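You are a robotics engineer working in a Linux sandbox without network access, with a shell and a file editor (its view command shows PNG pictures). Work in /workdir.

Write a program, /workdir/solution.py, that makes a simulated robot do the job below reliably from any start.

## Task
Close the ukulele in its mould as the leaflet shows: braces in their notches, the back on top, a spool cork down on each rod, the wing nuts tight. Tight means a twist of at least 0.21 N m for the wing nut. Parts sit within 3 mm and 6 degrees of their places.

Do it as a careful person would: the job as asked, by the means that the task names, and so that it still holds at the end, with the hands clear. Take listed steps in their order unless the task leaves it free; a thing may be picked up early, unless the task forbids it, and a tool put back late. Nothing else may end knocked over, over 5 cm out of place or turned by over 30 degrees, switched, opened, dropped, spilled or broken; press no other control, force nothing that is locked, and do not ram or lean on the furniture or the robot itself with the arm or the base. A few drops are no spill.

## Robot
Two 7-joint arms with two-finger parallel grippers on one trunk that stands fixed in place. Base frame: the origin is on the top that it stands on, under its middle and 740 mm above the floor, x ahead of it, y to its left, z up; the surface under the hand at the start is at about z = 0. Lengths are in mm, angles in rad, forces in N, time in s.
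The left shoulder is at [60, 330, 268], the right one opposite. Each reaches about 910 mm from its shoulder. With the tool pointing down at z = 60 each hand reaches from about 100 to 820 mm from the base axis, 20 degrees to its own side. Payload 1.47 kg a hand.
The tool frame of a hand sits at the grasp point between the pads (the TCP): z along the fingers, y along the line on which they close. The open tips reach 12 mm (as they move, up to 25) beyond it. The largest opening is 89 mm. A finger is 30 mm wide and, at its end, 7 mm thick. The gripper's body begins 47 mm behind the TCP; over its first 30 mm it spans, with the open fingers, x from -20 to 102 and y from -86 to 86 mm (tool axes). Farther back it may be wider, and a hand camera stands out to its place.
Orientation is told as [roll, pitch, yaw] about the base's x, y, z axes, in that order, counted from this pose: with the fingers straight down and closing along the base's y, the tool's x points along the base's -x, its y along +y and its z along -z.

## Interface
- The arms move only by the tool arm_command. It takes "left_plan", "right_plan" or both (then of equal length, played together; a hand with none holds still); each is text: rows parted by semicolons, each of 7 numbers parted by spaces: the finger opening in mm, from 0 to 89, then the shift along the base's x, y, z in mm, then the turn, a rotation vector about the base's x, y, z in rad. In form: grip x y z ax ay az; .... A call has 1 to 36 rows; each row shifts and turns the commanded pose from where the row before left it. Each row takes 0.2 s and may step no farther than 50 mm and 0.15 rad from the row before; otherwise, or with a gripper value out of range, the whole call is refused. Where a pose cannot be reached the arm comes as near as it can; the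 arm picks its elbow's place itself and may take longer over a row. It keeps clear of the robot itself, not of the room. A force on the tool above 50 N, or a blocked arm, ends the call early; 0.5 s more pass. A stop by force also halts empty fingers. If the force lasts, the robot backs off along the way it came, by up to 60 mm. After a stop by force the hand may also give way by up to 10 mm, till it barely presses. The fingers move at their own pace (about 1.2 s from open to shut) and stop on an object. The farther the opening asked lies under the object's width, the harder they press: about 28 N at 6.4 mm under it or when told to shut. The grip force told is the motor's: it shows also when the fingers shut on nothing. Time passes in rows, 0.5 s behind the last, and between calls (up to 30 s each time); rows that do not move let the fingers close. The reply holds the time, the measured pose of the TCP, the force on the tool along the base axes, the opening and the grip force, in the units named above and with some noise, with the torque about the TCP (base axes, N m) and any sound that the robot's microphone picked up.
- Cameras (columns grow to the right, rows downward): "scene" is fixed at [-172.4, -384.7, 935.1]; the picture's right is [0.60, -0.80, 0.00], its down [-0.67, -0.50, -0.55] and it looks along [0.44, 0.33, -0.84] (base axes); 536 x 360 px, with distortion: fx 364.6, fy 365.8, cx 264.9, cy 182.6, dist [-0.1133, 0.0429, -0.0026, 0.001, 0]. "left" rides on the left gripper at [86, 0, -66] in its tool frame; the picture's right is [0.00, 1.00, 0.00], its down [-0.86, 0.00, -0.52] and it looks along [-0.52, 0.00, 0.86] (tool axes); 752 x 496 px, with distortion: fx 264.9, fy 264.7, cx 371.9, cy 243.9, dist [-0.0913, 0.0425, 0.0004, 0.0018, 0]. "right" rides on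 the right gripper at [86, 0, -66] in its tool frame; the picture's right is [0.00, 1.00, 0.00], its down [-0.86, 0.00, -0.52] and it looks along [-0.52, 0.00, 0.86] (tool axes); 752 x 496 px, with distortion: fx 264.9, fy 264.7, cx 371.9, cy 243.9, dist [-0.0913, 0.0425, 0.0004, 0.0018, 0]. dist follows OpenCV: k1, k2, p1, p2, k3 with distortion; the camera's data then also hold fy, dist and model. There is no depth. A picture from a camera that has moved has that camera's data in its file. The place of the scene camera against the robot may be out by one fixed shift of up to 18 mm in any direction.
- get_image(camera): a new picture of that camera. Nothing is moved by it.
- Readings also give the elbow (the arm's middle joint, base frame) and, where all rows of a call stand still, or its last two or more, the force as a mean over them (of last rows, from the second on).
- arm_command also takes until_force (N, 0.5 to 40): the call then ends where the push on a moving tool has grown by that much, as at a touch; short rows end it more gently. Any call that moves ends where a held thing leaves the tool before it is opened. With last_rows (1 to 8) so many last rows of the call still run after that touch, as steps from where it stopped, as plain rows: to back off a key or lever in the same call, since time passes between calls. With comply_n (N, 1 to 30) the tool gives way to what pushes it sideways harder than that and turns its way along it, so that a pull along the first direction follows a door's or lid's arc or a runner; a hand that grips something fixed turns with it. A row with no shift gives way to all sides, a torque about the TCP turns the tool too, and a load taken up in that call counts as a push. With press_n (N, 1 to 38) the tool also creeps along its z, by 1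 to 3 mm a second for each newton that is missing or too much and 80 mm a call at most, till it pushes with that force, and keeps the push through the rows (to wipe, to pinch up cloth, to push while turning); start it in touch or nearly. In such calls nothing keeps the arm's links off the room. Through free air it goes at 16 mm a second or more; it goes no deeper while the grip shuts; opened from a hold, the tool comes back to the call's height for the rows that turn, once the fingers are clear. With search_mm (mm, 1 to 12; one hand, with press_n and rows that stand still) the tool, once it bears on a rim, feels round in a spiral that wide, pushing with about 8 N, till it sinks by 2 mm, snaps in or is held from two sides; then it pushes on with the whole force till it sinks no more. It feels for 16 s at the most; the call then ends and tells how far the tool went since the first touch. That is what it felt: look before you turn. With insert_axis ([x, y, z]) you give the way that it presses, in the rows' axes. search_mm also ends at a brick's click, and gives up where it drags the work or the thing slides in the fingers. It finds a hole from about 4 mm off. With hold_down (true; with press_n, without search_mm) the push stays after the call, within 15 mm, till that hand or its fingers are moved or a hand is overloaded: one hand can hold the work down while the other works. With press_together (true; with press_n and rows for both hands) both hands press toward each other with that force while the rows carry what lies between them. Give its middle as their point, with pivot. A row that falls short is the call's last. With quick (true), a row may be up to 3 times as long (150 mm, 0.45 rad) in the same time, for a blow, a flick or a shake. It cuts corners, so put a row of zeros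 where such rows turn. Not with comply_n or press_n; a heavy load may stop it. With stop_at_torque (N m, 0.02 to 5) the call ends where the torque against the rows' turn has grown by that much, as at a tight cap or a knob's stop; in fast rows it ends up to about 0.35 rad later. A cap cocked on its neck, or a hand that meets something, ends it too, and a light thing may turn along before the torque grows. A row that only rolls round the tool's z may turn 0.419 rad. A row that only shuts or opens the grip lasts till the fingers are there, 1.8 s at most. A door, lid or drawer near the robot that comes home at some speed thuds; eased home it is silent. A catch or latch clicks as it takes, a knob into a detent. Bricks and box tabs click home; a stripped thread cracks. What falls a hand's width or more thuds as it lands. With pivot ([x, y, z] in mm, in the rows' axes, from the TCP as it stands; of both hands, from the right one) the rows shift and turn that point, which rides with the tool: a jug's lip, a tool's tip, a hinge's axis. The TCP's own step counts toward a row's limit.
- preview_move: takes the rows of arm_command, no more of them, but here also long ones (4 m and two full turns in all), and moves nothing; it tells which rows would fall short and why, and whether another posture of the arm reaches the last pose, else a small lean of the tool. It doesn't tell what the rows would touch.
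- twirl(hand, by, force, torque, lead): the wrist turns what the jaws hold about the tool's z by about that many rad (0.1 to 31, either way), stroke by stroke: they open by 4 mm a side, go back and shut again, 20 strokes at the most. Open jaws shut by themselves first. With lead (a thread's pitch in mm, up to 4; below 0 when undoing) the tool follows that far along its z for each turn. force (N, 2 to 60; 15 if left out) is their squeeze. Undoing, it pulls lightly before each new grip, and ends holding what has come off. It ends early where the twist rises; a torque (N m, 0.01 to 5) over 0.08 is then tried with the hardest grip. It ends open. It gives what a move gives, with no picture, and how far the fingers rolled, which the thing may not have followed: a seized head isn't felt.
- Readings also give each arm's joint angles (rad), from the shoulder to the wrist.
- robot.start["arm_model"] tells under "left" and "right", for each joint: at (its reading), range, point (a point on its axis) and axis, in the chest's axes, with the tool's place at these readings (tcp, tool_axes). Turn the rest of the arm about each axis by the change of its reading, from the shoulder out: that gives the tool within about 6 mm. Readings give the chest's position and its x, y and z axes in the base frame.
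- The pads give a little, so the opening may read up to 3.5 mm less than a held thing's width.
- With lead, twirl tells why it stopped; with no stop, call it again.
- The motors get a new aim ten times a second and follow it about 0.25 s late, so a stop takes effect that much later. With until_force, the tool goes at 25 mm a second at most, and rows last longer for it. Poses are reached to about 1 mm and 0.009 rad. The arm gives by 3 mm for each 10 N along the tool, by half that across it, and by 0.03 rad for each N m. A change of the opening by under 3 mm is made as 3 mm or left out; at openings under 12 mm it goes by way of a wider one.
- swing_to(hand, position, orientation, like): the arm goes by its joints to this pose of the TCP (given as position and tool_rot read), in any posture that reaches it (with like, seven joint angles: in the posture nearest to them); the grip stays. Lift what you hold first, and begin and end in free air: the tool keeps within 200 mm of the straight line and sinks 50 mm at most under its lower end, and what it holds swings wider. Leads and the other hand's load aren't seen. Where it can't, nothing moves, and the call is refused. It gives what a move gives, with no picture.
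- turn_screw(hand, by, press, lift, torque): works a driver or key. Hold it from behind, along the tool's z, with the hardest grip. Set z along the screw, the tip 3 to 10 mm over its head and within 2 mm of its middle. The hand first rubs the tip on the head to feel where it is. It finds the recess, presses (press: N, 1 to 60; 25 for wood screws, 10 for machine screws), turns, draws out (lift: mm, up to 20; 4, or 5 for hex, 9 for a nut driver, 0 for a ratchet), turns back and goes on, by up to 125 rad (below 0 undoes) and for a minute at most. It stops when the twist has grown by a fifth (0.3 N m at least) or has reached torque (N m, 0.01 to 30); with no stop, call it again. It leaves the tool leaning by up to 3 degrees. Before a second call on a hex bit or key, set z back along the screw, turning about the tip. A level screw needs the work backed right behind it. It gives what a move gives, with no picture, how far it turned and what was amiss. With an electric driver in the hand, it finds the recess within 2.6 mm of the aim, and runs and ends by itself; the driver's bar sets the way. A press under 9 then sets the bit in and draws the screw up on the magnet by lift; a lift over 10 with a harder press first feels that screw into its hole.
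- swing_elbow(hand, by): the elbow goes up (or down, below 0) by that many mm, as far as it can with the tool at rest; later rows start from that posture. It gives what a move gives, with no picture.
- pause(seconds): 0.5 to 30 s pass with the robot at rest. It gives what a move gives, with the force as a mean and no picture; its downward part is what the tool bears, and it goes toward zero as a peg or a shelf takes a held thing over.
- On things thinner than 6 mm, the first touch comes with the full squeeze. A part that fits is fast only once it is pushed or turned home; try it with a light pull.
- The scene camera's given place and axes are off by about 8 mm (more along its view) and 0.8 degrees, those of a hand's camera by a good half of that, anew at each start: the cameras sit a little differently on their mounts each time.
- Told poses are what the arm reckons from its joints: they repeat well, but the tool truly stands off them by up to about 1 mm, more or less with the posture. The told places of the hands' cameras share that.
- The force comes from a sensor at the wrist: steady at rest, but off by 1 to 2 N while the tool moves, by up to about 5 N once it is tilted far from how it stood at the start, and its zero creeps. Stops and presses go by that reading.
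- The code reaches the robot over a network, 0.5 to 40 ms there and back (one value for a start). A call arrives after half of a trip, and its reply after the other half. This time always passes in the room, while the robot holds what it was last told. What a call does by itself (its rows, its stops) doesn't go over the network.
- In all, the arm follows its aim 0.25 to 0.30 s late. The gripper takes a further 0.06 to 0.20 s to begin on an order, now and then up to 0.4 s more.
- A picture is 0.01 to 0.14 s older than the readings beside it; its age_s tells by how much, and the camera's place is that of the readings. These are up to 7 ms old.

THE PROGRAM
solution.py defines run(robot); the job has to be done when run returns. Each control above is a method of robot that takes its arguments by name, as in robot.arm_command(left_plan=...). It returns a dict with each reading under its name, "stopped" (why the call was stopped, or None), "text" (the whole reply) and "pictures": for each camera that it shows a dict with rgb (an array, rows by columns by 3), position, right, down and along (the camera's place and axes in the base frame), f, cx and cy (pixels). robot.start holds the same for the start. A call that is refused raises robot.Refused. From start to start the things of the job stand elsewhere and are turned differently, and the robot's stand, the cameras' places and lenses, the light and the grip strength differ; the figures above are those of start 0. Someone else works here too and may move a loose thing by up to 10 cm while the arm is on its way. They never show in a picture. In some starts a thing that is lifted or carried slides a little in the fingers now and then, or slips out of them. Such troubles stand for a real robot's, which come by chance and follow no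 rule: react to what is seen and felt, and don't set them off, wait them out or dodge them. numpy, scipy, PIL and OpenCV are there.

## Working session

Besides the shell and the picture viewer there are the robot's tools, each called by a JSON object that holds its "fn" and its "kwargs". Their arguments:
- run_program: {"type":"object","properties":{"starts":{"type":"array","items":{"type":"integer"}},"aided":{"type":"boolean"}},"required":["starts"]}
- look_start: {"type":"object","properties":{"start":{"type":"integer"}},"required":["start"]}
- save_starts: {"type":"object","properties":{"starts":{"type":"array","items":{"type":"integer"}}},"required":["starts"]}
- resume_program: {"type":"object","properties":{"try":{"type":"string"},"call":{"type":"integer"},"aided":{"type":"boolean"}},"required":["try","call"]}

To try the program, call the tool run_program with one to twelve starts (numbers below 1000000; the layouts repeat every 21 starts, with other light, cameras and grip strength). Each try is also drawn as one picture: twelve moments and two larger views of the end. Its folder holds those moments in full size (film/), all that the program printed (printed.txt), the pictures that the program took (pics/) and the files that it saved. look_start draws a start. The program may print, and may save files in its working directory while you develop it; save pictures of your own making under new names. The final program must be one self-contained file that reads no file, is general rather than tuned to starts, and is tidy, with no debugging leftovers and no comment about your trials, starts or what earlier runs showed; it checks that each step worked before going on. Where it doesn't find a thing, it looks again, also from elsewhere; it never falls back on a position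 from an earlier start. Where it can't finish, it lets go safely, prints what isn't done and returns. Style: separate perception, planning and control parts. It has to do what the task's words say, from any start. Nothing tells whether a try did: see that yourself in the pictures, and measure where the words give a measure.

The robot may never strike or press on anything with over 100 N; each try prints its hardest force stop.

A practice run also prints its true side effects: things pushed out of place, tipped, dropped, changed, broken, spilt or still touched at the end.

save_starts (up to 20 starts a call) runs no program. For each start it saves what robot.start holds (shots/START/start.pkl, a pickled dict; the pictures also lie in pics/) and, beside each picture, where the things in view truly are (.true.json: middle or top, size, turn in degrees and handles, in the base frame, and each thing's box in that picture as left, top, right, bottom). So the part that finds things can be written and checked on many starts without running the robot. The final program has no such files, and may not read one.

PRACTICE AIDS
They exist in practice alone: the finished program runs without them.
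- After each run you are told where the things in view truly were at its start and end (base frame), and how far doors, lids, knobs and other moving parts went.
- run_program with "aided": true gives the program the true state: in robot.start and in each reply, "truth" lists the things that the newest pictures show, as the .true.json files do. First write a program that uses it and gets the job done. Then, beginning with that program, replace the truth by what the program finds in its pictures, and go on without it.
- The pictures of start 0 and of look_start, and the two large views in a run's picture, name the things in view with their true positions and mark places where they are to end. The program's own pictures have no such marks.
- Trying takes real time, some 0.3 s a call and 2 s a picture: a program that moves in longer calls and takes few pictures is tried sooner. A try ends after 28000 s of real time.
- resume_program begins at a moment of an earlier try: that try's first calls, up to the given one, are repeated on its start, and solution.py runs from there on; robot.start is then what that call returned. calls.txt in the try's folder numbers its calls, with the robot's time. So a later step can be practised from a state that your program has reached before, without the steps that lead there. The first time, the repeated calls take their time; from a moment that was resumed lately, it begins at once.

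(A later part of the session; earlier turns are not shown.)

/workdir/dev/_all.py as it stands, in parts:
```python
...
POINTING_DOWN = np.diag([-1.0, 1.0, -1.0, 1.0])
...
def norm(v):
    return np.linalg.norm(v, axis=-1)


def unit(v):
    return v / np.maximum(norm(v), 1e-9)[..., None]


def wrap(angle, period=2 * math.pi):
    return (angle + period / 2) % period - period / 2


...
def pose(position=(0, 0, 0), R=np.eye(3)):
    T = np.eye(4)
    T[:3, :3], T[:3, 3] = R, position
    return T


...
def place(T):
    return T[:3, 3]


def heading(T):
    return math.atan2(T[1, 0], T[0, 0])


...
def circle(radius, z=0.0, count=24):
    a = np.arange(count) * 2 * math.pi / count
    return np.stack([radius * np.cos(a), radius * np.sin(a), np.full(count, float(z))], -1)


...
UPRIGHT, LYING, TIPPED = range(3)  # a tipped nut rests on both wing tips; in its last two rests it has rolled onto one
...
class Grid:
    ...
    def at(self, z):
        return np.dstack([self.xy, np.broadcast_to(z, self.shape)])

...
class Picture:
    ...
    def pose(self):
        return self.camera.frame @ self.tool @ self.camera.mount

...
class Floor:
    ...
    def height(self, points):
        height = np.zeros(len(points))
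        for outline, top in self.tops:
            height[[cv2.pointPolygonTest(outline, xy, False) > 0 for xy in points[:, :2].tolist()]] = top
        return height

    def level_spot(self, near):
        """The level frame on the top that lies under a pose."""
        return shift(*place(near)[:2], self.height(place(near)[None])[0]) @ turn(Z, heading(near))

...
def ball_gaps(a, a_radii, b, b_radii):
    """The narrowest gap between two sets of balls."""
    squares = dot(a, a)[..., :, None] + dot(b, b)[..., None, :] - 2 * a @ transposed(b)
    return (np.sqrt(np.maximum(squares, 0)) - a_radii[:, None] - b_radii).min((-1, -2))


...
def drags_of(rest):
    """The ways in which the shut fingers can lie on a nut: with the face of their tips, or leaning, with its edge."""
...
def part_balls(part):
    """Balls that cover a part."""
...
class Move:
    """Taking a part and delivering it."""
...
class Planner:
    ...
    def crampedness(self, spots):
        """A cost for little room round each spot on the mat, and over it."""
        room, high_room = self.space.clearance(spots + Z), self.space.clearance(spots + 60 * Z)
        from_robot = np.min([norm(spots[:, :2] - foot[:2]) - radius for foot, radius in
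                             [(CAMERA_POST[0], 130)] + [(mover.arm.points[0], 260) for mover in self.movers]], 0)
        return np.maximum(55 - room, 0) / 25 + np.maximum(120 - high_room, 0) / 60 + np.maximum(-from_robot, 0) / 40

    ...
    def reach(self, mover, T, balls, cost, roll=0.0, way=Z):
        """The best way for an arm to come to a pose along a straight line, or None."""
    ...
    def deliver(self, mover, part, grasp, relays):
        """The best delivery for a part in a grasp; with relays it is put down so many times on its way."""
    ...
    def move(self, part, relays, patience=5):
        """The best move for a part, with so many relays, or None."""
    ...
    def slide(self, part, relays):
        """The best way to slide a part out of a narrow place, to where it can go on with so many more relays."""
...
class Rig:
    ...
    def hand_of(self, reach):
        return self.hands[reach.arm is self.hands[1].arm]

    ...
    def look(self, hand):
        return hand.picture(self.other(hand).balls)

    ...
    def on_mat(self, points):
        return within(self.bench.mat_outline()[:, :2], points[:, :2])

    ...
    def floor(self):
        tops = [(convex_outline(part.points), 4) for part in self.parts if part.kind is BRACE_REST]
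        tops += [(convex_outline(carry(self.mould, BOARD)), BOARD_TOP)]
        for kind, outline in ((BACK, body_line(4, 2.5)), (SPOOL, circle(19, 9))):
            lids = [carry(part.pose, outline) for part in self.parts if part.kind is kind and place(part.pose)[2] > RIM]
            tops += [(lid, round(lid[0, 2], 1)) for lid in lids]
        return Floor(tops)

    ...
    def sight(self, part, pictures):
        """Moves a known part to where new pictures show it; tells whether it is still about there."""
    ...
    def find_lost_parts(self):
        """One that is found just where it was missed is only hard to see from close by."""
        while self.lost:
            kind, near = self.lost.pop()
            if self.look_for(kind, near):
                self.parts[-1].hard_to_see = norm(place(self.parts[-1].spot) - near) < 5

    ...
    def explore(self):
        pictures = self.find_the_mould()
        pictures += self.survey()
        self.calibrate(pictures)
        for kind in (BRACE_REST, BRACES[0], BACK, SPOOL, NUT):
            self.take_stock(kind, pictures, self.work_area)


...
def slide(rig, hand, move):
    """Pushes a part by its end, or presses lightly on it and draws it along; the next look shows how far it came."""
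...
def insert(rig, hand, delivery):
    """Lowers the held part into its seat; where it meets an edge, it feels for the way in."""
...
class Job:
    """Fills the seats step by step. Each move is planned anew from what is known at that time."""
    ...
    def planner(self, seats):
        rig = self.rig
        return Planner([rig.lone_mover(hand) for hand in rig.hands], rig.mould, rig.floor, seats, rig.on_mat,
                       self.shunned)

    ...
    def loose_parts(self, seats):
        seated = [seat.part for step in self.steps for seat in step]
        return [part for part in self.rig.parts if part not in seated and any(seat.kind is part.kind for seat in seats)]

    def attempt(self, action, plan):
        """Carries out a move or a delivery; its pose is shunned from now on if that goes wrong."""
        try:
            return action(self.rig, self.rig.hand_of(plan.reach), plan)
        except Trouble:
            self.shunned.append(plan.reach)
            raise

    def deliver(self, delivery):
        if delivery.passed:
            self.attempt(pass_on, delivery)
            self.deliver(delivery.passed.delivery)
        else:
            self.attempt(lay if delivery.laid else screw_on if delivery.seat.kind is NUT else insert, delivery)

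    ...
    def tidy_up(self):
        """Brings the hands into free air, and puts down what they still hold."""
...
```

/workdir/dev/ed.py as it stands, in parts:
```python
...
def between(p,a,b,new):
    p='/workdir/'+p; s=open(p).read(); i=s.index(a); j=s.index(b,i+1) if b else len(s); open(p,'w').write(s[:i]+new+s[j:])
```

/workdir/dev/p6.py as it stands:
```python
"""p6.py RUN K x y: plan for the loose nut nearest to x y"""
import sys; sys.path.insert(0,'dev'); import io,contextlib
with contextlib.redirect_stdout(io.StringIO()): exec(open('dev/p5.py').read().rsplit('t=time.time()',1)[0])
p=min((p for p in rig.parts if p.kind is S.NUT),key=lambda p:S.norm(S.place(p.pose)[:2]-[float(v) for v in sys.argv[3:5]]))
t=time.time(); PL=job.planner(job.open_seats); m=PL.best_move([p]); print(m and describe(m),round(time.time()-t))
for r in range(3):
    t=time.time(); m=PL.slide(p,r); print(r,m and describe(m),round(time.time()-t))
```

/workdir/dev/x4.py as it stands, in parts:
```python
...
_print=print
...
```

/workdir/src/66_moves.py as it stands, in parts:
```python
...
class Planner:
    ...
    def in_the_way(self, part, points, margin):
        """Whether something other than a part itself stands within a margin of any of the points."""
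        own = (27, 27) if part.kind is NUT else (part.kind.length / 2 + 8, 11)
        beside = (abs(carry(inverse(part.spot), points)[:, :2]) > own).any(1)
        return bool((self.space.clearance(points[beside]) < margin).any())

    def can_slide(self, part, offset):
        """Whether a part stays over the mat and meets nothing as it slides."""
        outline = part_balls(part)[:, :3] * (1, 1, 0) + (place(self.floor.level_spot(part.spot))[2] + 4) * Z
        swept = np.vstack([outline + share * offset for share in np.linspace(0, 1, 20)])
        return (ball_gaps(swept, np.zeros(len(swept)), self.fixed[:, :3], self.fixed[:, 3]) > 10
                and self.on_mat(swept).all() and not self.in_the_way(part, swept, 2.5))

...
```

```bash
cd /workdir && export OMP_NUM_THREADS=1 OPENBLAS_NUM_THREADS=1 && python3 - <<'E'
import sys; sys.path.insert(0,'dev')
from ed import *
between('src/66_moves.py','    def can_slide(self','    def ways_out','''    def can_slide(self, part, offset):
        """Whether a part stays over the mat and meets nothing as it slides."""
        level = place(self.floor.level_spot(part.spot))[2]
        outline = part_balls(part)[:, :3] * (1, 1, 0) + (level + 2) * Z
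        swept = np.vstack([outline + share * offset for share in np.linspace(0, 1, 20)])
        if ball_gaps(swept, np.zeros(len(swept)), self.fixed[:, :3], self.fixed[:, 3]) < 10 or self.in_the_way(part, swept, 2.5):
            return False
        over_higher_tops = (self.floor.height(swept) > level).reshape(20, -1).sum(1)
        return over_higher_tops.argmax() == 0 and self.on_mat(swept).all()

''')
E
sh dev/mk.sh dev/x4.py; python3 dev/p6.py 031_start144 21 477 -98 & (python3 dev/p5.py 030_start127 6 | tail -1;  python3 dev/p5.py 031_start144 3 | tail -1); wait; python3 dev/lg.py 031_start144 236 275 | cut -c1-150; cat dev/mkres.py
```

```text
long brace [241.  24.] r0 R cost 12.0 (0.8,0.8) pitch 0 op 0 hov 90/90 q5 -0.0/-0.0 -> SLIDE sink0 [-86.5  13.   27.3] [243. 224.] 0
long brace [236.  60.] r0 R cost 9.1 (1.2,1.2) pitch 0 op 0 hov 90/90 q5 -0.8/-0.8 -> SLIDE sink0 [-94.5  10.8  20.3] [236. 260.] 1
wing nut [477. -98.] r0 R cost 11.2 (0.5,0.5) pitch 0 op 0 hov 90/90 q5 0.0/0.0 -> SLIDE sink4 [-9.   0.  40.7] [ 477. -218.] 1
0 wing nut [477. -98.] r0 R cost 11.2 (0.5,0.5) pitch 0 op 0 hov 90/90 q5 0.0/0.0 -> SLIDE sink4 [-9.   0.  40.7] [ 477. -218.] 1
1 wing nut [477. -98.] r0 R cost 15.0 (0.5,0.5) pitch 0 op 0 hov 90/90 q5 0.0/0.0 -> SLIDE sink4 [-9.   0.  40.7] [ 477. -218.] 2
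2 wing nut [477. -98.] r0 R cost 18.9 (0.5,0.5) pitch 0 op 0 hov 90/90 q5 0.0/0.0 -> SLIDE sink4 [-9.   0.  40.7] [ 477. -218.] 2
236.0 l arm 10 g0 d[ -0.9  -0.  -22. ] a0.00 until=3.5 -> [369.3  61.7  84.7] y-3.14 o6.8 F[-0.6  0.   0.8] Tz0.01  the force on the tool changed by a
237.1 l arm 1 g24 d[0. 0. 0.] a0.00  -> [369.3  61.7  84.6] y-3.14 o24.0 F[-0.4 -0.2  0.3] Tz0.02 
238.7 l arm 4 g24 d[ 0.  0. 90.] a0.00  -> [368.9  61.5 174.7] y-3.14 o24.0 F[-0.2  0.   0.4] Tz0.01 
   look shows_in_seat 129
239 snap3 long brace0 [236  60] r c9.1 slide
240.7 r arm 1 g0 d[0. 0. 0.] a0.00  -> [ 439.9 -330.2  397.9] y3.14 o0.0 F[-0.3 -0.1 -0.1] Tz-0.01 
243.4 r swi  -> [ 149.7 -174.8  143.1] y-2.44 o0.0 F[ 0.   0.  -0.1] Tz0.01 
245.0 r swi  -> [219.4 -33.4 116.3] y-1.63 o0.0 F[-0.2 -0.4  0. ] Tz0.04 
   look come_down 133
246.0 r arm 2 g0 d[ -1.  -1. -48.] a0.00  -> [218.8 -34.5  69. ] y-1.63 o0.0 F[-0.3 -0.3  0.2] Tz0.03 
   look come_down 135
247.8 r arm 1 g42 d[0. 0. 0.] a0.00  -> [218.9 -34.7  68.5] y-1.63 o42.4 F[-0.3 -0.2  0.1] Tz0.03 
251.3 r arm 8 g42 d[ 0.2 -0.1 74.6] a0.00 until=15 -> [218.5 -34.6 143.3] y-1.63 o42.4 F[-0.3 -0.3  0.1] Tz0.03 
251 snap4 long brace0 [238  61] r c9.2 slide
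253.6 r arm 1 g0 d[0. 0. 0.] a0.00  -> [218.6 -34.6 143.3] y-1.63 o0.0 F[-0.3 -0.2  0.2] Tz0.02 
254.4 r swi  -> [218.6 -33.  116.7] y-1.63 o0.0 F[-0.4 -0.4  0.4] Tz0.03 
   look come_down 140
255.4 r arm 2 g0 d[ -1.  -1. -48.] a0.00  -> [217.2 -33.6  69.1] y-1.63 o0.0 F[-0.2 -0.3  0.1] Tz0.04 
   look come_down 142
257.9 r arm 9 g0 d[  0.6  -1.9 -42. ] a0.01 until=4 -> [218.5 -36.1  26.6] y-1.63 o0.0 F[-0.4 -0.2  0.3] Tz0.03 
266.6 r arm 19 g0 d[ -0.1 200.    0. ] a0.00 until=8 -> [218.  164.1  27.1] y-1.63 o0.0 F[-0.2 -0.1  0.2] Tz0.02 
267.4 r arm 1 g0 d[ 0. -2.  0.] a0.00  -> [218.3 162.   26.7] y-1.63 o0.0 F[-0.3 -0.2  0.2] Tz0.03 
268.8 r arm 4 g0 d[ 0.  0. 90.] a0.00  -> [217.7 161.2 116.5] y-1.63 o0.0 F[-0.4  0.   0.4] Tz0.01 
270.6 r arm 1 g42 d[0. 0. 0.] a0.00  -> [218.5 161.8 116.6] y-1.63 o42.0 F[-0.3  0.   0.2] Tz0.01 
271 snap5 long brace0 [238 259] r c1.6 seat
272.0 r arm 1 g24 d[0. 0. 0.] a0.00  -> [218.5 161.8 116.6] y-1.63 o24.0 F[-0.3 -0.1  0.2] Tz0.02 
273.6 l swi  -> [389.5 139.9 398.7] y2.62 o24.0 F[-0.3  0.   0.3] Tz0.02 
"""mkres.py RUN K [extra.py]: build a dev solution that resumes from snapshot K of a run"""
import sys,pickle,os
L=pickle.load(open(f'runs/{sys.argv[1]}/log.pkl','rb')); s=[l[1]['snap'] for l in L if l[0]=='note' and l[1].get('tag')=='snap'][int(sys.argv[2])]
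open('dev/_res.py','w').write('_SNAP=%r\ndef run(robot):\n    job=_restore(robot,_pk.loads(_SNAP))\n    try: job.work(); job.retire()\n    except Trouble as t: print("Giving up",t)\n'%pickle.dumps(s))
os.system('sh dev/mk.sh "dev/x4.py dev/_res.py %s"'%' '.join(sys.argv[3:])); print('resume try runs/%s call %d'%(sys.argv[1],s['call']))
```

```bash
cd /workdir && cat dev/z5.py; cat dev/mk.sh; cat dev/x6.py | head -50; cat dev/rec.py
```

```text
"""z5.py RUN t0 t1: truth of the nut at each come_down look"""
import sys; sys.path.insert(0,'dev')
from cl import *
run=sys.argv[1]; t0,t1=map(float,sys.argv[2:4]); seen=set()
for r in recs(run,['come_down']):
    if t0<=r.t<=t1 and r.part and r.part.kind is S.NUT and r.truth and id(r.move) not in seen:
        seen.add(id(r.move)); things=r.truth['things'] if isinstance(r.truth,dict) else r.truth
        p=S.place(r.part.pose); c=[t for t in things if 'nut' in t['name']]
        if not c: continue
        t=min(c,key=lambda t:np.linalg.norm(np.array(t['centre'][:2])-p[:2]))
        print('%.0f'%r.t,r.move['what'],'mid',S.carry(r.part.pose,8.5*S.Z).round(1),'yaw %.0f'%np.degrees(S.heading(r.part.spot)),{k:v for k,v in t.items() if k not in('name','box','handles')})
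#!/bin/sh
# usage: mk.sh [extra.py]
cat src/*.py $1 dev/am2.py dev/rec.py > solution.py; python3 -m py_compile solution.py
# experiment: standing nuts up
_landing=landing; _go=grasps_of.__wrapped__
_V={}
def landing(kind,rest,grasp):
    if kind is NUT and rest==UPRIGHT: return nut_on_its_side(65),TIPPED
    return _landing(kind,rest,grasp)
@functools.cache
def grasps_of(kind,rest):
    g=_go(kind,rest)
    if kind is NUT and rest==UPRIGHT: g=[x for x in g if x.width>30]
    if kind is NUT and rest==LYING and _V.get('carry'): g=[x for x in g if x.use=='carry']
    return g
_fd=Planner.from_depot
def _fd2(self,kind,rest,index,relays):
    if relays: return _fd(self,kind,rest,index,relays)
    return Move(Part(kind,self.depots[index][1]),None,None,None,0)
Planner.from_depot=_fd2
def experiment(job,robot,T=520):
    global PITCHES,AHEAD
    rig=job.rig; seats=job.steps[3]; t0=rig.hands[0].readings['time']; n=int(abs(rig.mould[0,3])*7)%12
    def truth(at):
        for l in robot.log[::-1]:
            if l[0]=='get_image': break
        th=l[2].get('truth') or []; th=th['things'] if isinstance(th,dict) else th
        t=min((t for t in th if 'nut' in t['name']),key=lambda t:norm(np.array(t['centre'][:2])-at[:2]),default=None)
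        return t and ('U' if t['tilt']<20 else 'T' if t['tilt']>110 else 'L' if t['foot_top_z'][1]<16 else 'R')+'@%d'%norm(np.array(t['centre'][:2])-at[:2])
    TV=[(1.08,3.6),(0.95,3.6),(-0.66,3.6),(1.08,2.2),(1.08,5.0),(1.08,3.6)]
    cnt=dict(T=n,L=n); fails=0; dead=[]; c0=_tm.process_time(); loops=0
    while rig.hands[0].readings['time']<t0+T and fails<12 and _tm.process_time()<c0+330 and loops<T/8:
        try:
            job.tidy_up(); loops+=1
            while rig.lost: rig.look_for(*rig.lost.pop())
            nuts=[p for p in job.loose_parts(seats) if not any(norm(place(p.pose)-d)<10 for d in dead)]
            if not nuts: break
            part=min(nuts,key=lambda p:(0 if p.rest>=TIPPED else 1 if p.rest else 2)); m=None
            _V.clear(); PITCHES={LYING:(0,),TIPPED:(1.08,0.95)}; AHEAD=3.6; label='ULTRR'[part.rest]
            for k in range(3):
                if part.rest<TIPPED: break
                if part.rest==TIPPED: p,AHEAD=TV[(cnt['T']+k)%6]; PITCHES[TIPPED]=(p,); label='T%.2f/%.1f'%(p,AHEAD)
                grasps_of.cache_clear(); m=job.planner(seats).move(part,1)
                if m or part.rest>TIPPED: break
            if not m:
                PITCHES={LYING:(0,),TIPPED:(1.08,0.95)}; _V.update(carry=1); grasps_of.cache_clear(); m=job.planner(seats).move(part,2); label='ULTRR'[part.rest]+'carry'
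            if not m: dead.append(place(part.pose)); _print('no move',label); continue
            hand=rig.hand_of(m.reach)
            if job.attempt(pick,m):
                cnt[label[0]]=cnt.get(label[0],0)+1; o=hand.opening; was=truth(place(m.part.pose)); job.deliver(m.delivery); pic=rig.look(hand); at=place(m.delivery.laid.pose)
                if label[1:]=='carry': label+=' p%d w%d'%(np.degrees(np.arcsin(m.reach.pose[2,0])),m.grasp.width)
                _print(label,was and was[0],'o%.0f'%o,'->',truth(at))
                job.shunned.clear()
# ---- development recorder (not part of the final program) ----
import pickle as _pk, time as _tm, traceback as _tb
class _Rec:
    def __init__(s, robot):
        s._r = robot; s.Refused = robot.Refused; s.start = dict(robot.start); s.log = []
        if 'arm_model' not in s.start: s.start.update(_pk.loads(_AM))
        s.log.append(('start', {}, s._slim(s.start), _tm.time()))
    def _slim(s, r):
        r = dict(r)
        if r.get('pictures'): r['pictures'] = {k: {**{a: b for a, b in v.items() if a != 'rgb'}, 'sum': int(v['rgb'].sum())} for k, v in r['pictures'].items()}
        return r
    def __getattr__(s, name):
        def call(**kw):
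            try: r = getattr(s._r, name)(**kw)
            except s.Refused as e:
                s.log.append((name, kw, {'refused': str(e)}, _tm.time())); raise
            s.log.append((name, kw, s._slim(r), _tm.time())); return r
        return call
    def note(s, **kw): s.log.append(('note', kw, {}, _tm.time()))
_run = run
def run(robot):
    rec = _Rec(robot)
    try: _run(rec)
    except Exception: print(_tb.format_exc())
    finally: _pk.dump(rec.log, open('log.pkl', 'wb')); print('real s', round(_tm.time() - rec.log[0][3]), 'cpu', round(_tm.process_time()))
```

```bash
cd /workdir && export OMP_NUM_THREADS=1 OPENBLAS_NUM_THREADS=1 && cat > dev/x11.py <<'E'
# experiment: dragging nuts
_V={}
def _wo(self,part):
    rng=_V['rng']; offs=circle(70)[rng.permutation(24)]; offs=[o for o in offs if self.crampedness((place(part.spot)*(1,1,0)+o)[None])[0]<2.2 and self.can_slide(part,o)][:2]
    g=[x for i,x in enumerate(drags_of(part.rest)) if i%9==_V['k']]; g=[g[i] for i in rng.permutation(len(g))[:3]]
    return [(o,g) for o in offs]
def experiment(job,robot,T=430):
    rig=job.rig; seats=job.steps[3]; t0=rig.hands[0].readings['time']; n=int(abs(rig.parts[1].pose[0,3]))%9; _V['rng']=np.random.default_rng(n)
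    def truth(at):
        for l in robot.log[::-1]:
            if l[0]=='get_image': break
        th=l[2].get('truth') or []; th=th['things'] if isinstance(th,dict) else th
        t=min((t for t in th if 'nut' in t['name']),key=lambda t:norm(np.array(t['centre'][:2])-at[:2]),default=None)
        return t and (('U' if t['tilt']<20 else 'T' if t['tilt']>110 else 'L' if t['foot_top_z'][1]<16 else 'R'),np.array(t['centre'][:2]))
    done=dict(U=0,L=0,T=0,R=0); loops=0; dead=[]
    while rig.hands[0].readings['time']<t0+T and loops<60:
        try:
            job.tidy_up(); loops+=1; rig.find_lost_parts()
            nuts=[p for p in job.loose_parts(seats) if not any(norm(place(p.pose)-d)<10 for d in dead)]
            if not nuts: break
            PL=job.planner(seats); want=min('LURT',key=lambda c:done[c]); have=[p for p in nuts if 'ULTRR'[p.rest]==want]
            if not have and want in 'UT' and done[want]<90:
                c=[p for p in nuts if p.rest==LYING]; m=None
                for p in c:
                    m=PL.move(p,1 if want=='U' else 2)
                    if m and m.cost<17: break
                if m:
                    if job.attempt(pick,m): job.deliver(m.delivery); done[want]+=0.3
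                    continue
            if not have: done[want]+=1; continue
            part=min(have,key=lambda p:PL.crampedness(place(p.spot)[None]*(1,1,0)+(0,30,0))[0])
            _V['k']=n%9; PL.ways_out=_wo.__get__(PL); PL.move=lambda *a,**k: Move(None,None,None,None,0)
            m=PL.slide(part,0)
            if not m: n+=1; done[want]+=0.3; continue
            hand=rig.hand_of(m.reach); part.examined=True; cd=come_down; info={}
            def cd2(*a):
                ok=cd(*a); info.update(ok=ok,was=truth(place(part.spot)),z=place(hand.pose)[2]-place(m.reach.pose)[2],rest='ULTRR'[part.rest]); return ok
            globals()['come_down']=cd2; err=''
            try: slide(rig,hand,m)
            except Trouble as t: err=str(t); job.tidy_up()
            finally: globals()['come_down']=cd
            way=place(m.delivery.reach.pose)-place(m.reach.pose); pic=rig.look(hand); now=truth(place(part.spot)); n+=1; done[want]+=1
            if info.get('ok') and now and info['was']:
                d=now[1]-info['was'][1]; ang=np.degrees(wrap(math.atan2(way[1],way[0])-heading(m.reach.pose@POINTING_DOWN)))
                _print(info['rest']+info['was'][0],'k%d p%.2f dir%4.0f dz%.1f'%(_V['k'],math.asin(m.reach.pose[2,0]),ang,info['z']),'-> %s %.0f/%.0f'%(now[0],d@unit(way[:2]),norm(d-way[:2])),err[:30])
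            else: _print('skip',info.get('ok'),err[:40])
            if part in rig.parts: rig.sight(part,[pic])
            job.shunned.clear()
        except Trouble as t: _print('!!',t)
def run(robot):
    job=Job(robot); job.rig.explore(); experiment(job,robot)
E
sh dev/mk.sh "dev/x4.py dev/x11.py"; cat dev/dry.py | head -30; (timeout 400 python3 dev/dry.py 24 2>&1 | tail -8 | cut -c1-200)
```

```text
"""dry.py N: runs the dev solution's job on a kinematic fake (no contact, stale pictures) to catch slips of the pen"""
import sys,pickle,importlib.util,numpy as np,glob,os,time
from scipy.spatial.transform import Rotation as Rot
spec=importlib.util.spec_from_file_location('sol','/workdir/solution.py'); S=importlib.util.module_from_spec(spec); sys.modules['sol']=S; spec.loader.exec_module(S)
n=int(sys.argv[1])
class F:
    class Refused(Exception): pass
    def __init__(s):
        s.start=pickle.load(open(f'/workdir/shots/{n%21}/start.pkl','rb')); s.st={k:v for k,v in s.start.items() if k!='pictures'}; s.tw=0; s.calls=0
    def H(s,h): return [x for x in job.rig.hands if x.name==h][0]
    def put(s,h,T):
        s.st[h+'_position']=S.place(T); s.st[h+'_tool_rot']=Rot.from_matrix((T@S.POINTING_DOWN)[:3,:3]).as_euler('xyz')
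    def swing_to(s,hand,position,orientation,like):
        s.st.update({hand+'_joint angles':like,hand+'_position':position,hand+'_tool_rot':orientation,'stopped':None}); return dict(s.st)
    def preview_move(s,**k): return dict(text='every row is in reach')
    def pause(s,seconds): return dict(s.st)
    def get_image(s,camera):
        H=s.H(camera); C=H.told_pose@H.camera.mount; return dict(pictures={camera:dict(s.start['pictures'][camera],position=C[:3,3],right=C[:3,0],down=C[:3,1],along=C[:3,2])})
    def arm_command(s,left_plan=None,right_plan=None,until_force=None,stop_at_torque=None,**kw):
        h='left' if left_plan else 'right'; H=s.H(h); rows=np.array([r.split() for r in (left_plan or right_plan).split(';')],float); T=H.told_aim; q=H.joints; s.st['stopped']=None
        assert len(rows)<=36 and (S.norm(rows[:,1:4])<=50).all() and all(S.norm(r[4:])<=(.419 if abs(S.unit(r[4:])@T[:3,2])>.99 else .15) for r in rows),rows
        for r in rows:
            T=S.pose(S.place(T)+r[1:4],Rot.from_rotvec(r[4:]).as_matrix()@T[:3,:3]); Q=H.arm.postures(T,margin=0.02)
            if len(Q): q=Q[S.norm(Q-q).argmin()]
        f=sys._getframe(1); names={}
        while f: names[f.f_code.co_name]=f.f_locals; f=f.f_back
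        if until_force and ('insert' in names or 'start_nut' in names or 'lay' in names or 'slide' in names and names['slide'].get('dragging',names['slide']['move'].grasp.sink>0) and 'come_down' in names): T=S.shift(z=4.5)@T; s.st['stopped']='force'
        if 'thread_holds' in names: T=H.told_pose
        if stop_at_torque and names.get('run_down',{}).get('_',9)>2: s.st['stopped']='torque'; T=T@S.turn(S.Z,-1); Q=H.arm.postures(T,margin=0.02); q=Q[S.norm(Q-q).argmin()]
        s.tw=s.tw-.9*rows[:,6].sum() if 'tighten' in names else 0
calls 475 pics 64 34 s
30072
```

{"fn": "run_program", "kwargs": {"starts": [140,156,141,148], "aided": true}}

```text
start 140: the program ran to its end; ended at 565 s after 281 calls; force stops 0; side effects: none; picture: runs/032_start140/film.png
truly, at the start (base frame, mm): middle brace middle [85.0, 635.0, 7.0], turned 133.0 degrees; short brace middle [231.0, 684.0, 4.0], turned -153.0 degrees; long brace middle [170.0, 538.0, 10.0], turned 75.0 degrees; ukulele back middle [378.0, 758.0, 13.0], turned 180.0 degrees; clamp spool middle [103.0, 443.0, 9.0], turned -121.0 degrees; clamp spool middle [450.0, 208.0, 9.0], turned -112.0 degrees; clamp spool middle [316.0, 241.0, 9.0], turned -156.0 degrees; clamp spool middle [590.0, 199.0, 9.0], turned -158.0 degrees; wing nut middle [288.0, 318.0, 7.0], turned 45.0 degrees; wing nut middle [245.0, 224.0, 7.0], turned -30.0 degrees; wing nut middle [409.0, 286.0, 7.0], turned 21.0 degrees; wing nut middle [484.0, 490.0, 7.0], turned -101.0 degrees; wing nut middle [138.0, 384.0, 7.0], turned 125.0 degrees; rectifier valve middle [418.0, 111.0, 57.0], turned -90.0 degrees; power valve middle [333.0, 111.0, 49.0], turned -90.0 degrees; small valve middle [418.0, 57.0, 43.0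], turned -90.0 degrees
truly, at the end (base frame, mm): middle brace middle [85.0, 635.0, 7.0], turned 133.0 degrees; short brace middle [231.0, 684.0, 4.0], turned -153.0 degrees; long brace middle [170.0, 538.0, 10.0], turned 75.0 degrees; ukulele back middle [378.0, 758.0, 13.0], turned 180.0 degrees; clamp spool middle [103.0, 443.0, 9.0], turned -121.0 degrees; clamp spool middle [64.0, 220.0, 9.0], turned 106.0 degrees; clamp spool middle [450.0, 208.0, 9.0], turned -112.0 degrees; clamp spool middle [316.0, 241.0, 9.0], turned -156.0 degrees; clamp spool middle [590.0, 199.0, 9.0], turned -158.0 degrees; wing nut middle [288.0, 318.0, 7.0], turned 45.0 degrees; wing nut middle [156.0, 189.0, 7.0], turned -15.0 degrees; wing nut middle [413.0, 287.0, 7.0], turned 17.0 degrees; wing nut middle [212.0, 864.0, 7.0], turned 125.0 degrees; wing nut middle [131.0, 780.0, 7.0], turned -108.0 degrees; fretboard oil bottle middle [94.0, 945.0, 44.0], turned -105.0 degrees; brace rest middle [198.0, 497.0, 4.0], turned -90.0 degrees
LL k5 p0.55 dir -96 dz-2.3 -> T 3/67 
!! the fingers missed the wing nut
TT k0 p-0.00 dir-171 dz0.3 -> T 2/68 
RR k1 p-0.00 dir-162 dz0.0 -> T -1/71 
TT k4 p-0.25 dir-107 dz-0.5 -> R 1/69 
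LR k5 p0.55 dir  66 dz-2.5 -> R 0/70 the fingers are not at the win
TT k0 p0.00 dir -79 dz0.7 -> T 13/57 
RR k1 p-0.00 dir -18 dz-0.3 -> R 4/66 the wing nut does not slide on
RR k1 p-0.00 dir -63 dz0.4 -> R 2/68 the wing nut does not slide on
TT k2 p0.00 dir   1 dz0.6 -> R 4/66 
RR k6 p-0.50 dir -64 dz-2.3 -> R -2/72 the fingers are not at the win
!! the wing nut has slipped out
real s 761 cpu 104

start 156: the program ran to its end; ended at 560 s after 275 calls; force stops 0; side effects: none; picture: runs/032_start156/film.png
truly, at the start (base frame, mm): middle brace middle [126.0, 130.0, 7.0], turned 16.0 degrees; short brace middle [66.0, 154.0, 7.0], turned 12.0 degrees; long brace middle [53.0, -199.0, 7.0], turned 160.0 degrees; ukulele back middle [355.0, 332.0, 13.0], turned 179.0 degrees; clamp spool middle [88.0, -58.0, 9.0], turned 133.0 degrees; clamp spool middle [508.0, -331.0, 9.0], turned 119.0 degrees; clamp spool middle [366.0, -246.0, 9.0], turned 1.0 degrees; clamp spool middle [658.0, -232.0, 9.0], turned 156.0 degrees; clamp spool middle [549.0, -217.0, 9.0], turned -175.0 degrees; wing nut middle [221.0, -275.0, 7.0], turned -109.0 degrees; wing nut middle [226.0, -211.0, 7.0], turned -177.0 degrees; wing nut middle [267.0, -128.0, 7.0], turned 42.0 degrees; wing nut middle [132.0, -162.0, 7.0], turned 97.0 degrees; wing nut middle [467.0, -172.0, 7.0], turned -19.0 degrees; rectifier valve middle [418.0, -339.0, 57.0], turned -90.0 degrees; power valve middle [333.0, -339.0, 49.0], turned -90.0 degrees
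truly, at the end (base frame, mm): middle brace middle [126.0, 130.0, 7.0], turned 16.0 degrees; short brace middle [66.0, 154.0, 7.0], turned 12.0 degrees; long brace middle [53.0, -199.0, 7.0], turned 160.0 degrees; ukulele back middle [355.0, 332.0, 13.0], turned 179.0 degrees; clamp spool middle [88.0, -58.0, 9.0], turned 133.0 degrees; clamp spool middle [508.0, -331.0, 9.0], turned 119.0 degrees; clamp spool middle [366.0, -246.0, 9.0], turned 1.0 degrees; clamp spool middle [658.0, -232.0, 9.0], turned 156.0 degrees; clamp spool middle [549.0, -217.0, 9.0], turned -175.0 degrees; wing nut middle [489.0, -241.0, 6.0], turned 112.0 degrees; wing nut middle [131.0, 20.0, 7.0], turned 155.0 degrees; wing nut middle [267.0, -128.0, 7.0], turned 42.0 degrees; wing nut middle [286.0, -199.0, 7.0], turned -154.0 degrees; wing nut middle [456.0, -172.0, 7.0], turned -24.0 degrees; rectifier valve middle [418.0, -339.0, 57.0], turned -90.0 degrees; power valve middle [333.0, -339.0, 49.0], turned -90.0 degrees
LL k0 p0.00 dir 168 dz1.1 -> R 8/62 
UU k1 p0.00 dir 135 dz-2.9 -> U 1/69 the fingers are not at the win
TT k2 p0.00 dir  45 dz0.2 -> R 4/66 
RR k3 p0.25 dir  48 dz0.8 -> R 0/70 
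UU k4 p-0.25 dir 154 dz0.1 -> R 41/62 
TT k6 p-0.50 dir-105 dz-0.5 -> T 1/69 
UU k0 p0.00 dir -10 dz-2.8 -> U 1/69 the fingers are not at the win
RR k1 p-0.00 dir  96 dz0.3 -> R 2/68 
RR k2 p0.00 dir  53 dz0.3 -> R 1/69 
TT k3 p0.25 dir-149 dz0.5 -> R 1/69 the wing nut does not slide on
UU k4 p-0.25 dir  25 dz-3.5 -> T 19/53 the fingers are not at the win
real s 761 cpu 100

start 141: the program ran to its end; ended at 560 s after 285 calls; force stops 0; side effects: none; picture: runs/032_start141/film.png
truly, at the start (base frame, mm): middle brace middle [88.0, -140.0, 7.0], turned -172.0 degrees; long brace middle [164.0, -162.0, 11.0], turned -166.0 degrees; ukulele back middle [328.0, 258.0, 13.0], turned -180.0 degrees; clamp spool middle [177.0, -303.0, 9.0], turned -16.0 degrees; clamp spool middle [338.0, -234.0, 9.0], turned 119.0 degrees; clamp spool middle [5.0, -219.0, 9.0], turned 120.0 degrees; clamp spool middle [272.0, -252.0, 9.0], turned -14.0 degrees; clamp spool middle [456.0, -276.0, 9.0], turned -25.0 degrees; wing nut middle [94.0, -50.0, 7.0], turned 175.0 degrees; wing nut middle [218.0, -181.0, 7.0], turned 52.0 degrees; wing nut middle [523.0, -345.0, 7.0], turned 144.0 degrees; wing nut middle [621.0, -253.0, 7.0], turned 156.0 degrees; wing nut middle [244.0, -314.0, 7.0], turned 85.0 degrees; ukulele leaflet middle [567.0, -10.0, 133.0], turned -90.0 degrees; rectifier valve middle [368.0, -389.0, 57.0], turned -90.0 degrees; power valve middle [283.0, -389.0, 49.0], turned -90.0 degrees
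truly, at the end (base frame, mm): middle brace middle [88.0, -140.0, 7.0], turned -172.0 degrees; short brace middle [51.0, 200.0, 7.0], turned 63.0 degrees; long brace middle [164.0, -162.0, 11.0], turned -166.0 degrees; ukulele back middle [328.0, 258.0, 13.0], turned -180.0 degrees; clamp spool middle [177.0, -303.0, 9.0], turned -16.0 degrees; clamp spool middle [336.0, -233.0, 9.0], turned 118.0 degrees; clamp spool middle [5.0, -219.0, 9.0], turned 120.0 degrees; clamp spool middle [272.0, -252.0, 9.0], turned -14.0 degrees; clamp spool middle [456.0, -276.0, 9.0], turned -25.0 degrees; wing nut middle [96.0, -51.0, 7.0], turned 175.0 degrees; wing nut middle [219.0, -180.0, 7.0], turned 52.0 degrees; wing nut middle [520.0, -352.0, 7.0], turned 138.0 degrees; wing nut middle [408.0, -238.0, 6.0], turned 40.0 degrees; power valve middle [283.0, -389.0, 49.0], turned -90.0 degrees; rectifier valve middle [368.0, -389.0, 57.0], turned -90.0 degrees; power valve middle [198.0, -389.0, 49.0], turned -90.0 degrees
LL k5 p0.55 dir  52 dz-1.7 -> R 2/68 
TT k0 p0.00 dir 150 dz1.2 -> T 4/66 
UU k1 p0.00 dir -60 dz-1.0 -> U 1/70 
RR k2 p0.00 dir  21 dz0.1 -> R 0/70 the wing nut does not slide on
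LL k6 p-0.50 dir-145 dz-1.4 -> R -1/71 
TT k0 p0.00 dir-156 dz0.4 -> T 11/60 
UU k1 p0.00 dir-148 dz0.9 -> U 14/56 the wing nut does not slide on
RR k3 p0.25 dir-143 dz0.3 -> R 4/66 the wing nut does not slide on
RR k4 p-0.25 dir -44 dz0.9 -> R 14/56 the wing nut does not slide on
TT k6 p-0.50 dir-114 dz1.1 -> T 0/70 
RR k0 p-0.00 dir 170 dz0.4 -> R 8/62 
UU k1 p0.00 dir -21 dz-1.3 -> U 0/70 
RL k2 p0.00 dir-158 dz1.6 -> R 1/69 
real s 761 cpu 92

start 148: the program ran to its end; ended at 585 s after 302 calls; force stops 0; side effects: none; picture: runs/032_start148/film.png
truly, at the start (base frame, mm): middle brace middle [110.0, 109.0, 7.0], turned 23.0 degrees; short brace middle [163.0, 69.0, 7.0], turned 1.0 degrees; long brace middle [240.0, 24.0, 9.0], turned 179.0 degrees; ukulele back middle [405.0, 278.0, 13.0], turned 171.0 degrees; clamp spool middle [49.0, -186.0, 9.0], turned 135.0 degrees; clamp spool middle [206.0, -261.0, 9.0], turned -95.0 degrees; clamp spool middle [541.0, -328.0, 9.0], turned -19.0 degrees; clamp spool middle [127.0, -244.0, 9.0], turned -2.0 degrees; clamp spool middle [365.0, -160.0, 9.0], turned 11.0 degrees; wing nut middle [298.0, -254.0, 7.0], turned -57.0 degrees; wing nut middle [443.0, -133.0, 7.0], turned 117.0 degrees; wing nut middle [403.0, -229.0, 7.0], turned -162.0 degrees; wing nut middle [285.0, -138.0, 7.0], turned 132.0 degrees; wing nut middle [458.0, -208.0, 7.0], turned -123.0 degrees; rectifier valve middle [418.0, -339.0, 57.0], turned -90.0 degrees; power valve middle [333.0, -339.0, 49.0], turned -90.0 degrees
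truly, at the end (base frame, mm): middle brace middle [110.0, 109.0, 7.0], turned 23.0 degrees; short brace middle [163.0, 69.0, 7.0], turned 1.0 degrees; long brace middle [240.0, 24.0, 9.0], turned 179.0 degrees; ukulele back middle [405.0, 278.0, 13.0], turned 171.0 degrees; clamp spool middle [49.0, -186.0, 9.0], turned 135.0 degrees; clamp spool middle [206.0, -261.0, 9.0], turned -95.0 degrees; clamp spool middle [541.0, -328.0, 9.0], turned -19.0 degrees; clamp spool middle [127.0, -244.0, 9.0], turned -2.0 degrees; clamp spool middle [365.0, -160.0, 9.0], turned 11.0 degrees; wing nut middle [338.0, -244.0, 6.0], turned -88.0 degrees; wing nut middle [431.0, -144.0, 9.0], turned 159.0 degrees; wing nut middle [133.0, -10.0, 7.0], turned 126.0 degrees; wing nut middle [285.0, -138.0, 7.0], turned 132.0 degrees; wing nut middle [126.0, -138.0, 9.0], turned -148.0 degrees; rectifier valve middle [418.0, -339.0, 57.0], turned -90.0 degrees; power valve middle [333.0, -339.0, 49.0], turned -90.0 degrees
LL k0 p0.00 dir 102 dz1.4 -> U 15/55 
skip False 
TT k2 p0.00 dir 135 dz0.5 -> R 4/66 
RR k3 p0.25 dir-107 dz0.2 -> R 1/69 the wing nut does not slide on
RR k4 p-0.25 dir  76 dz0.6 -> U 16/55 
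UU k5 p0.55 dir   5 dz-2.4 -> T -3/76 the fingers are not at the win
TT k6 p-0.50 dir-134 dz-0.2 -> U 126/71 
TT k0 p0.00 dir  32 dz0.1 -> R 4/66 
LL k1 p0.00 dir   6 dz0.8 -> U 16/55 
UU k2 p0.00 dir  50 dz-1.3 -> T 18/52 
RR k3 p0.25 dir-139 dz-2.5 -> R 2/68 the wing nut does not slide on
TT k4 p-0.25 dir  55 dz0.0 -> R 3/67 the wing nut does not slide on
RR k0 p0.00 dir-158 dz0.7 -> T 4/66 
real s 803 cpu 103
```

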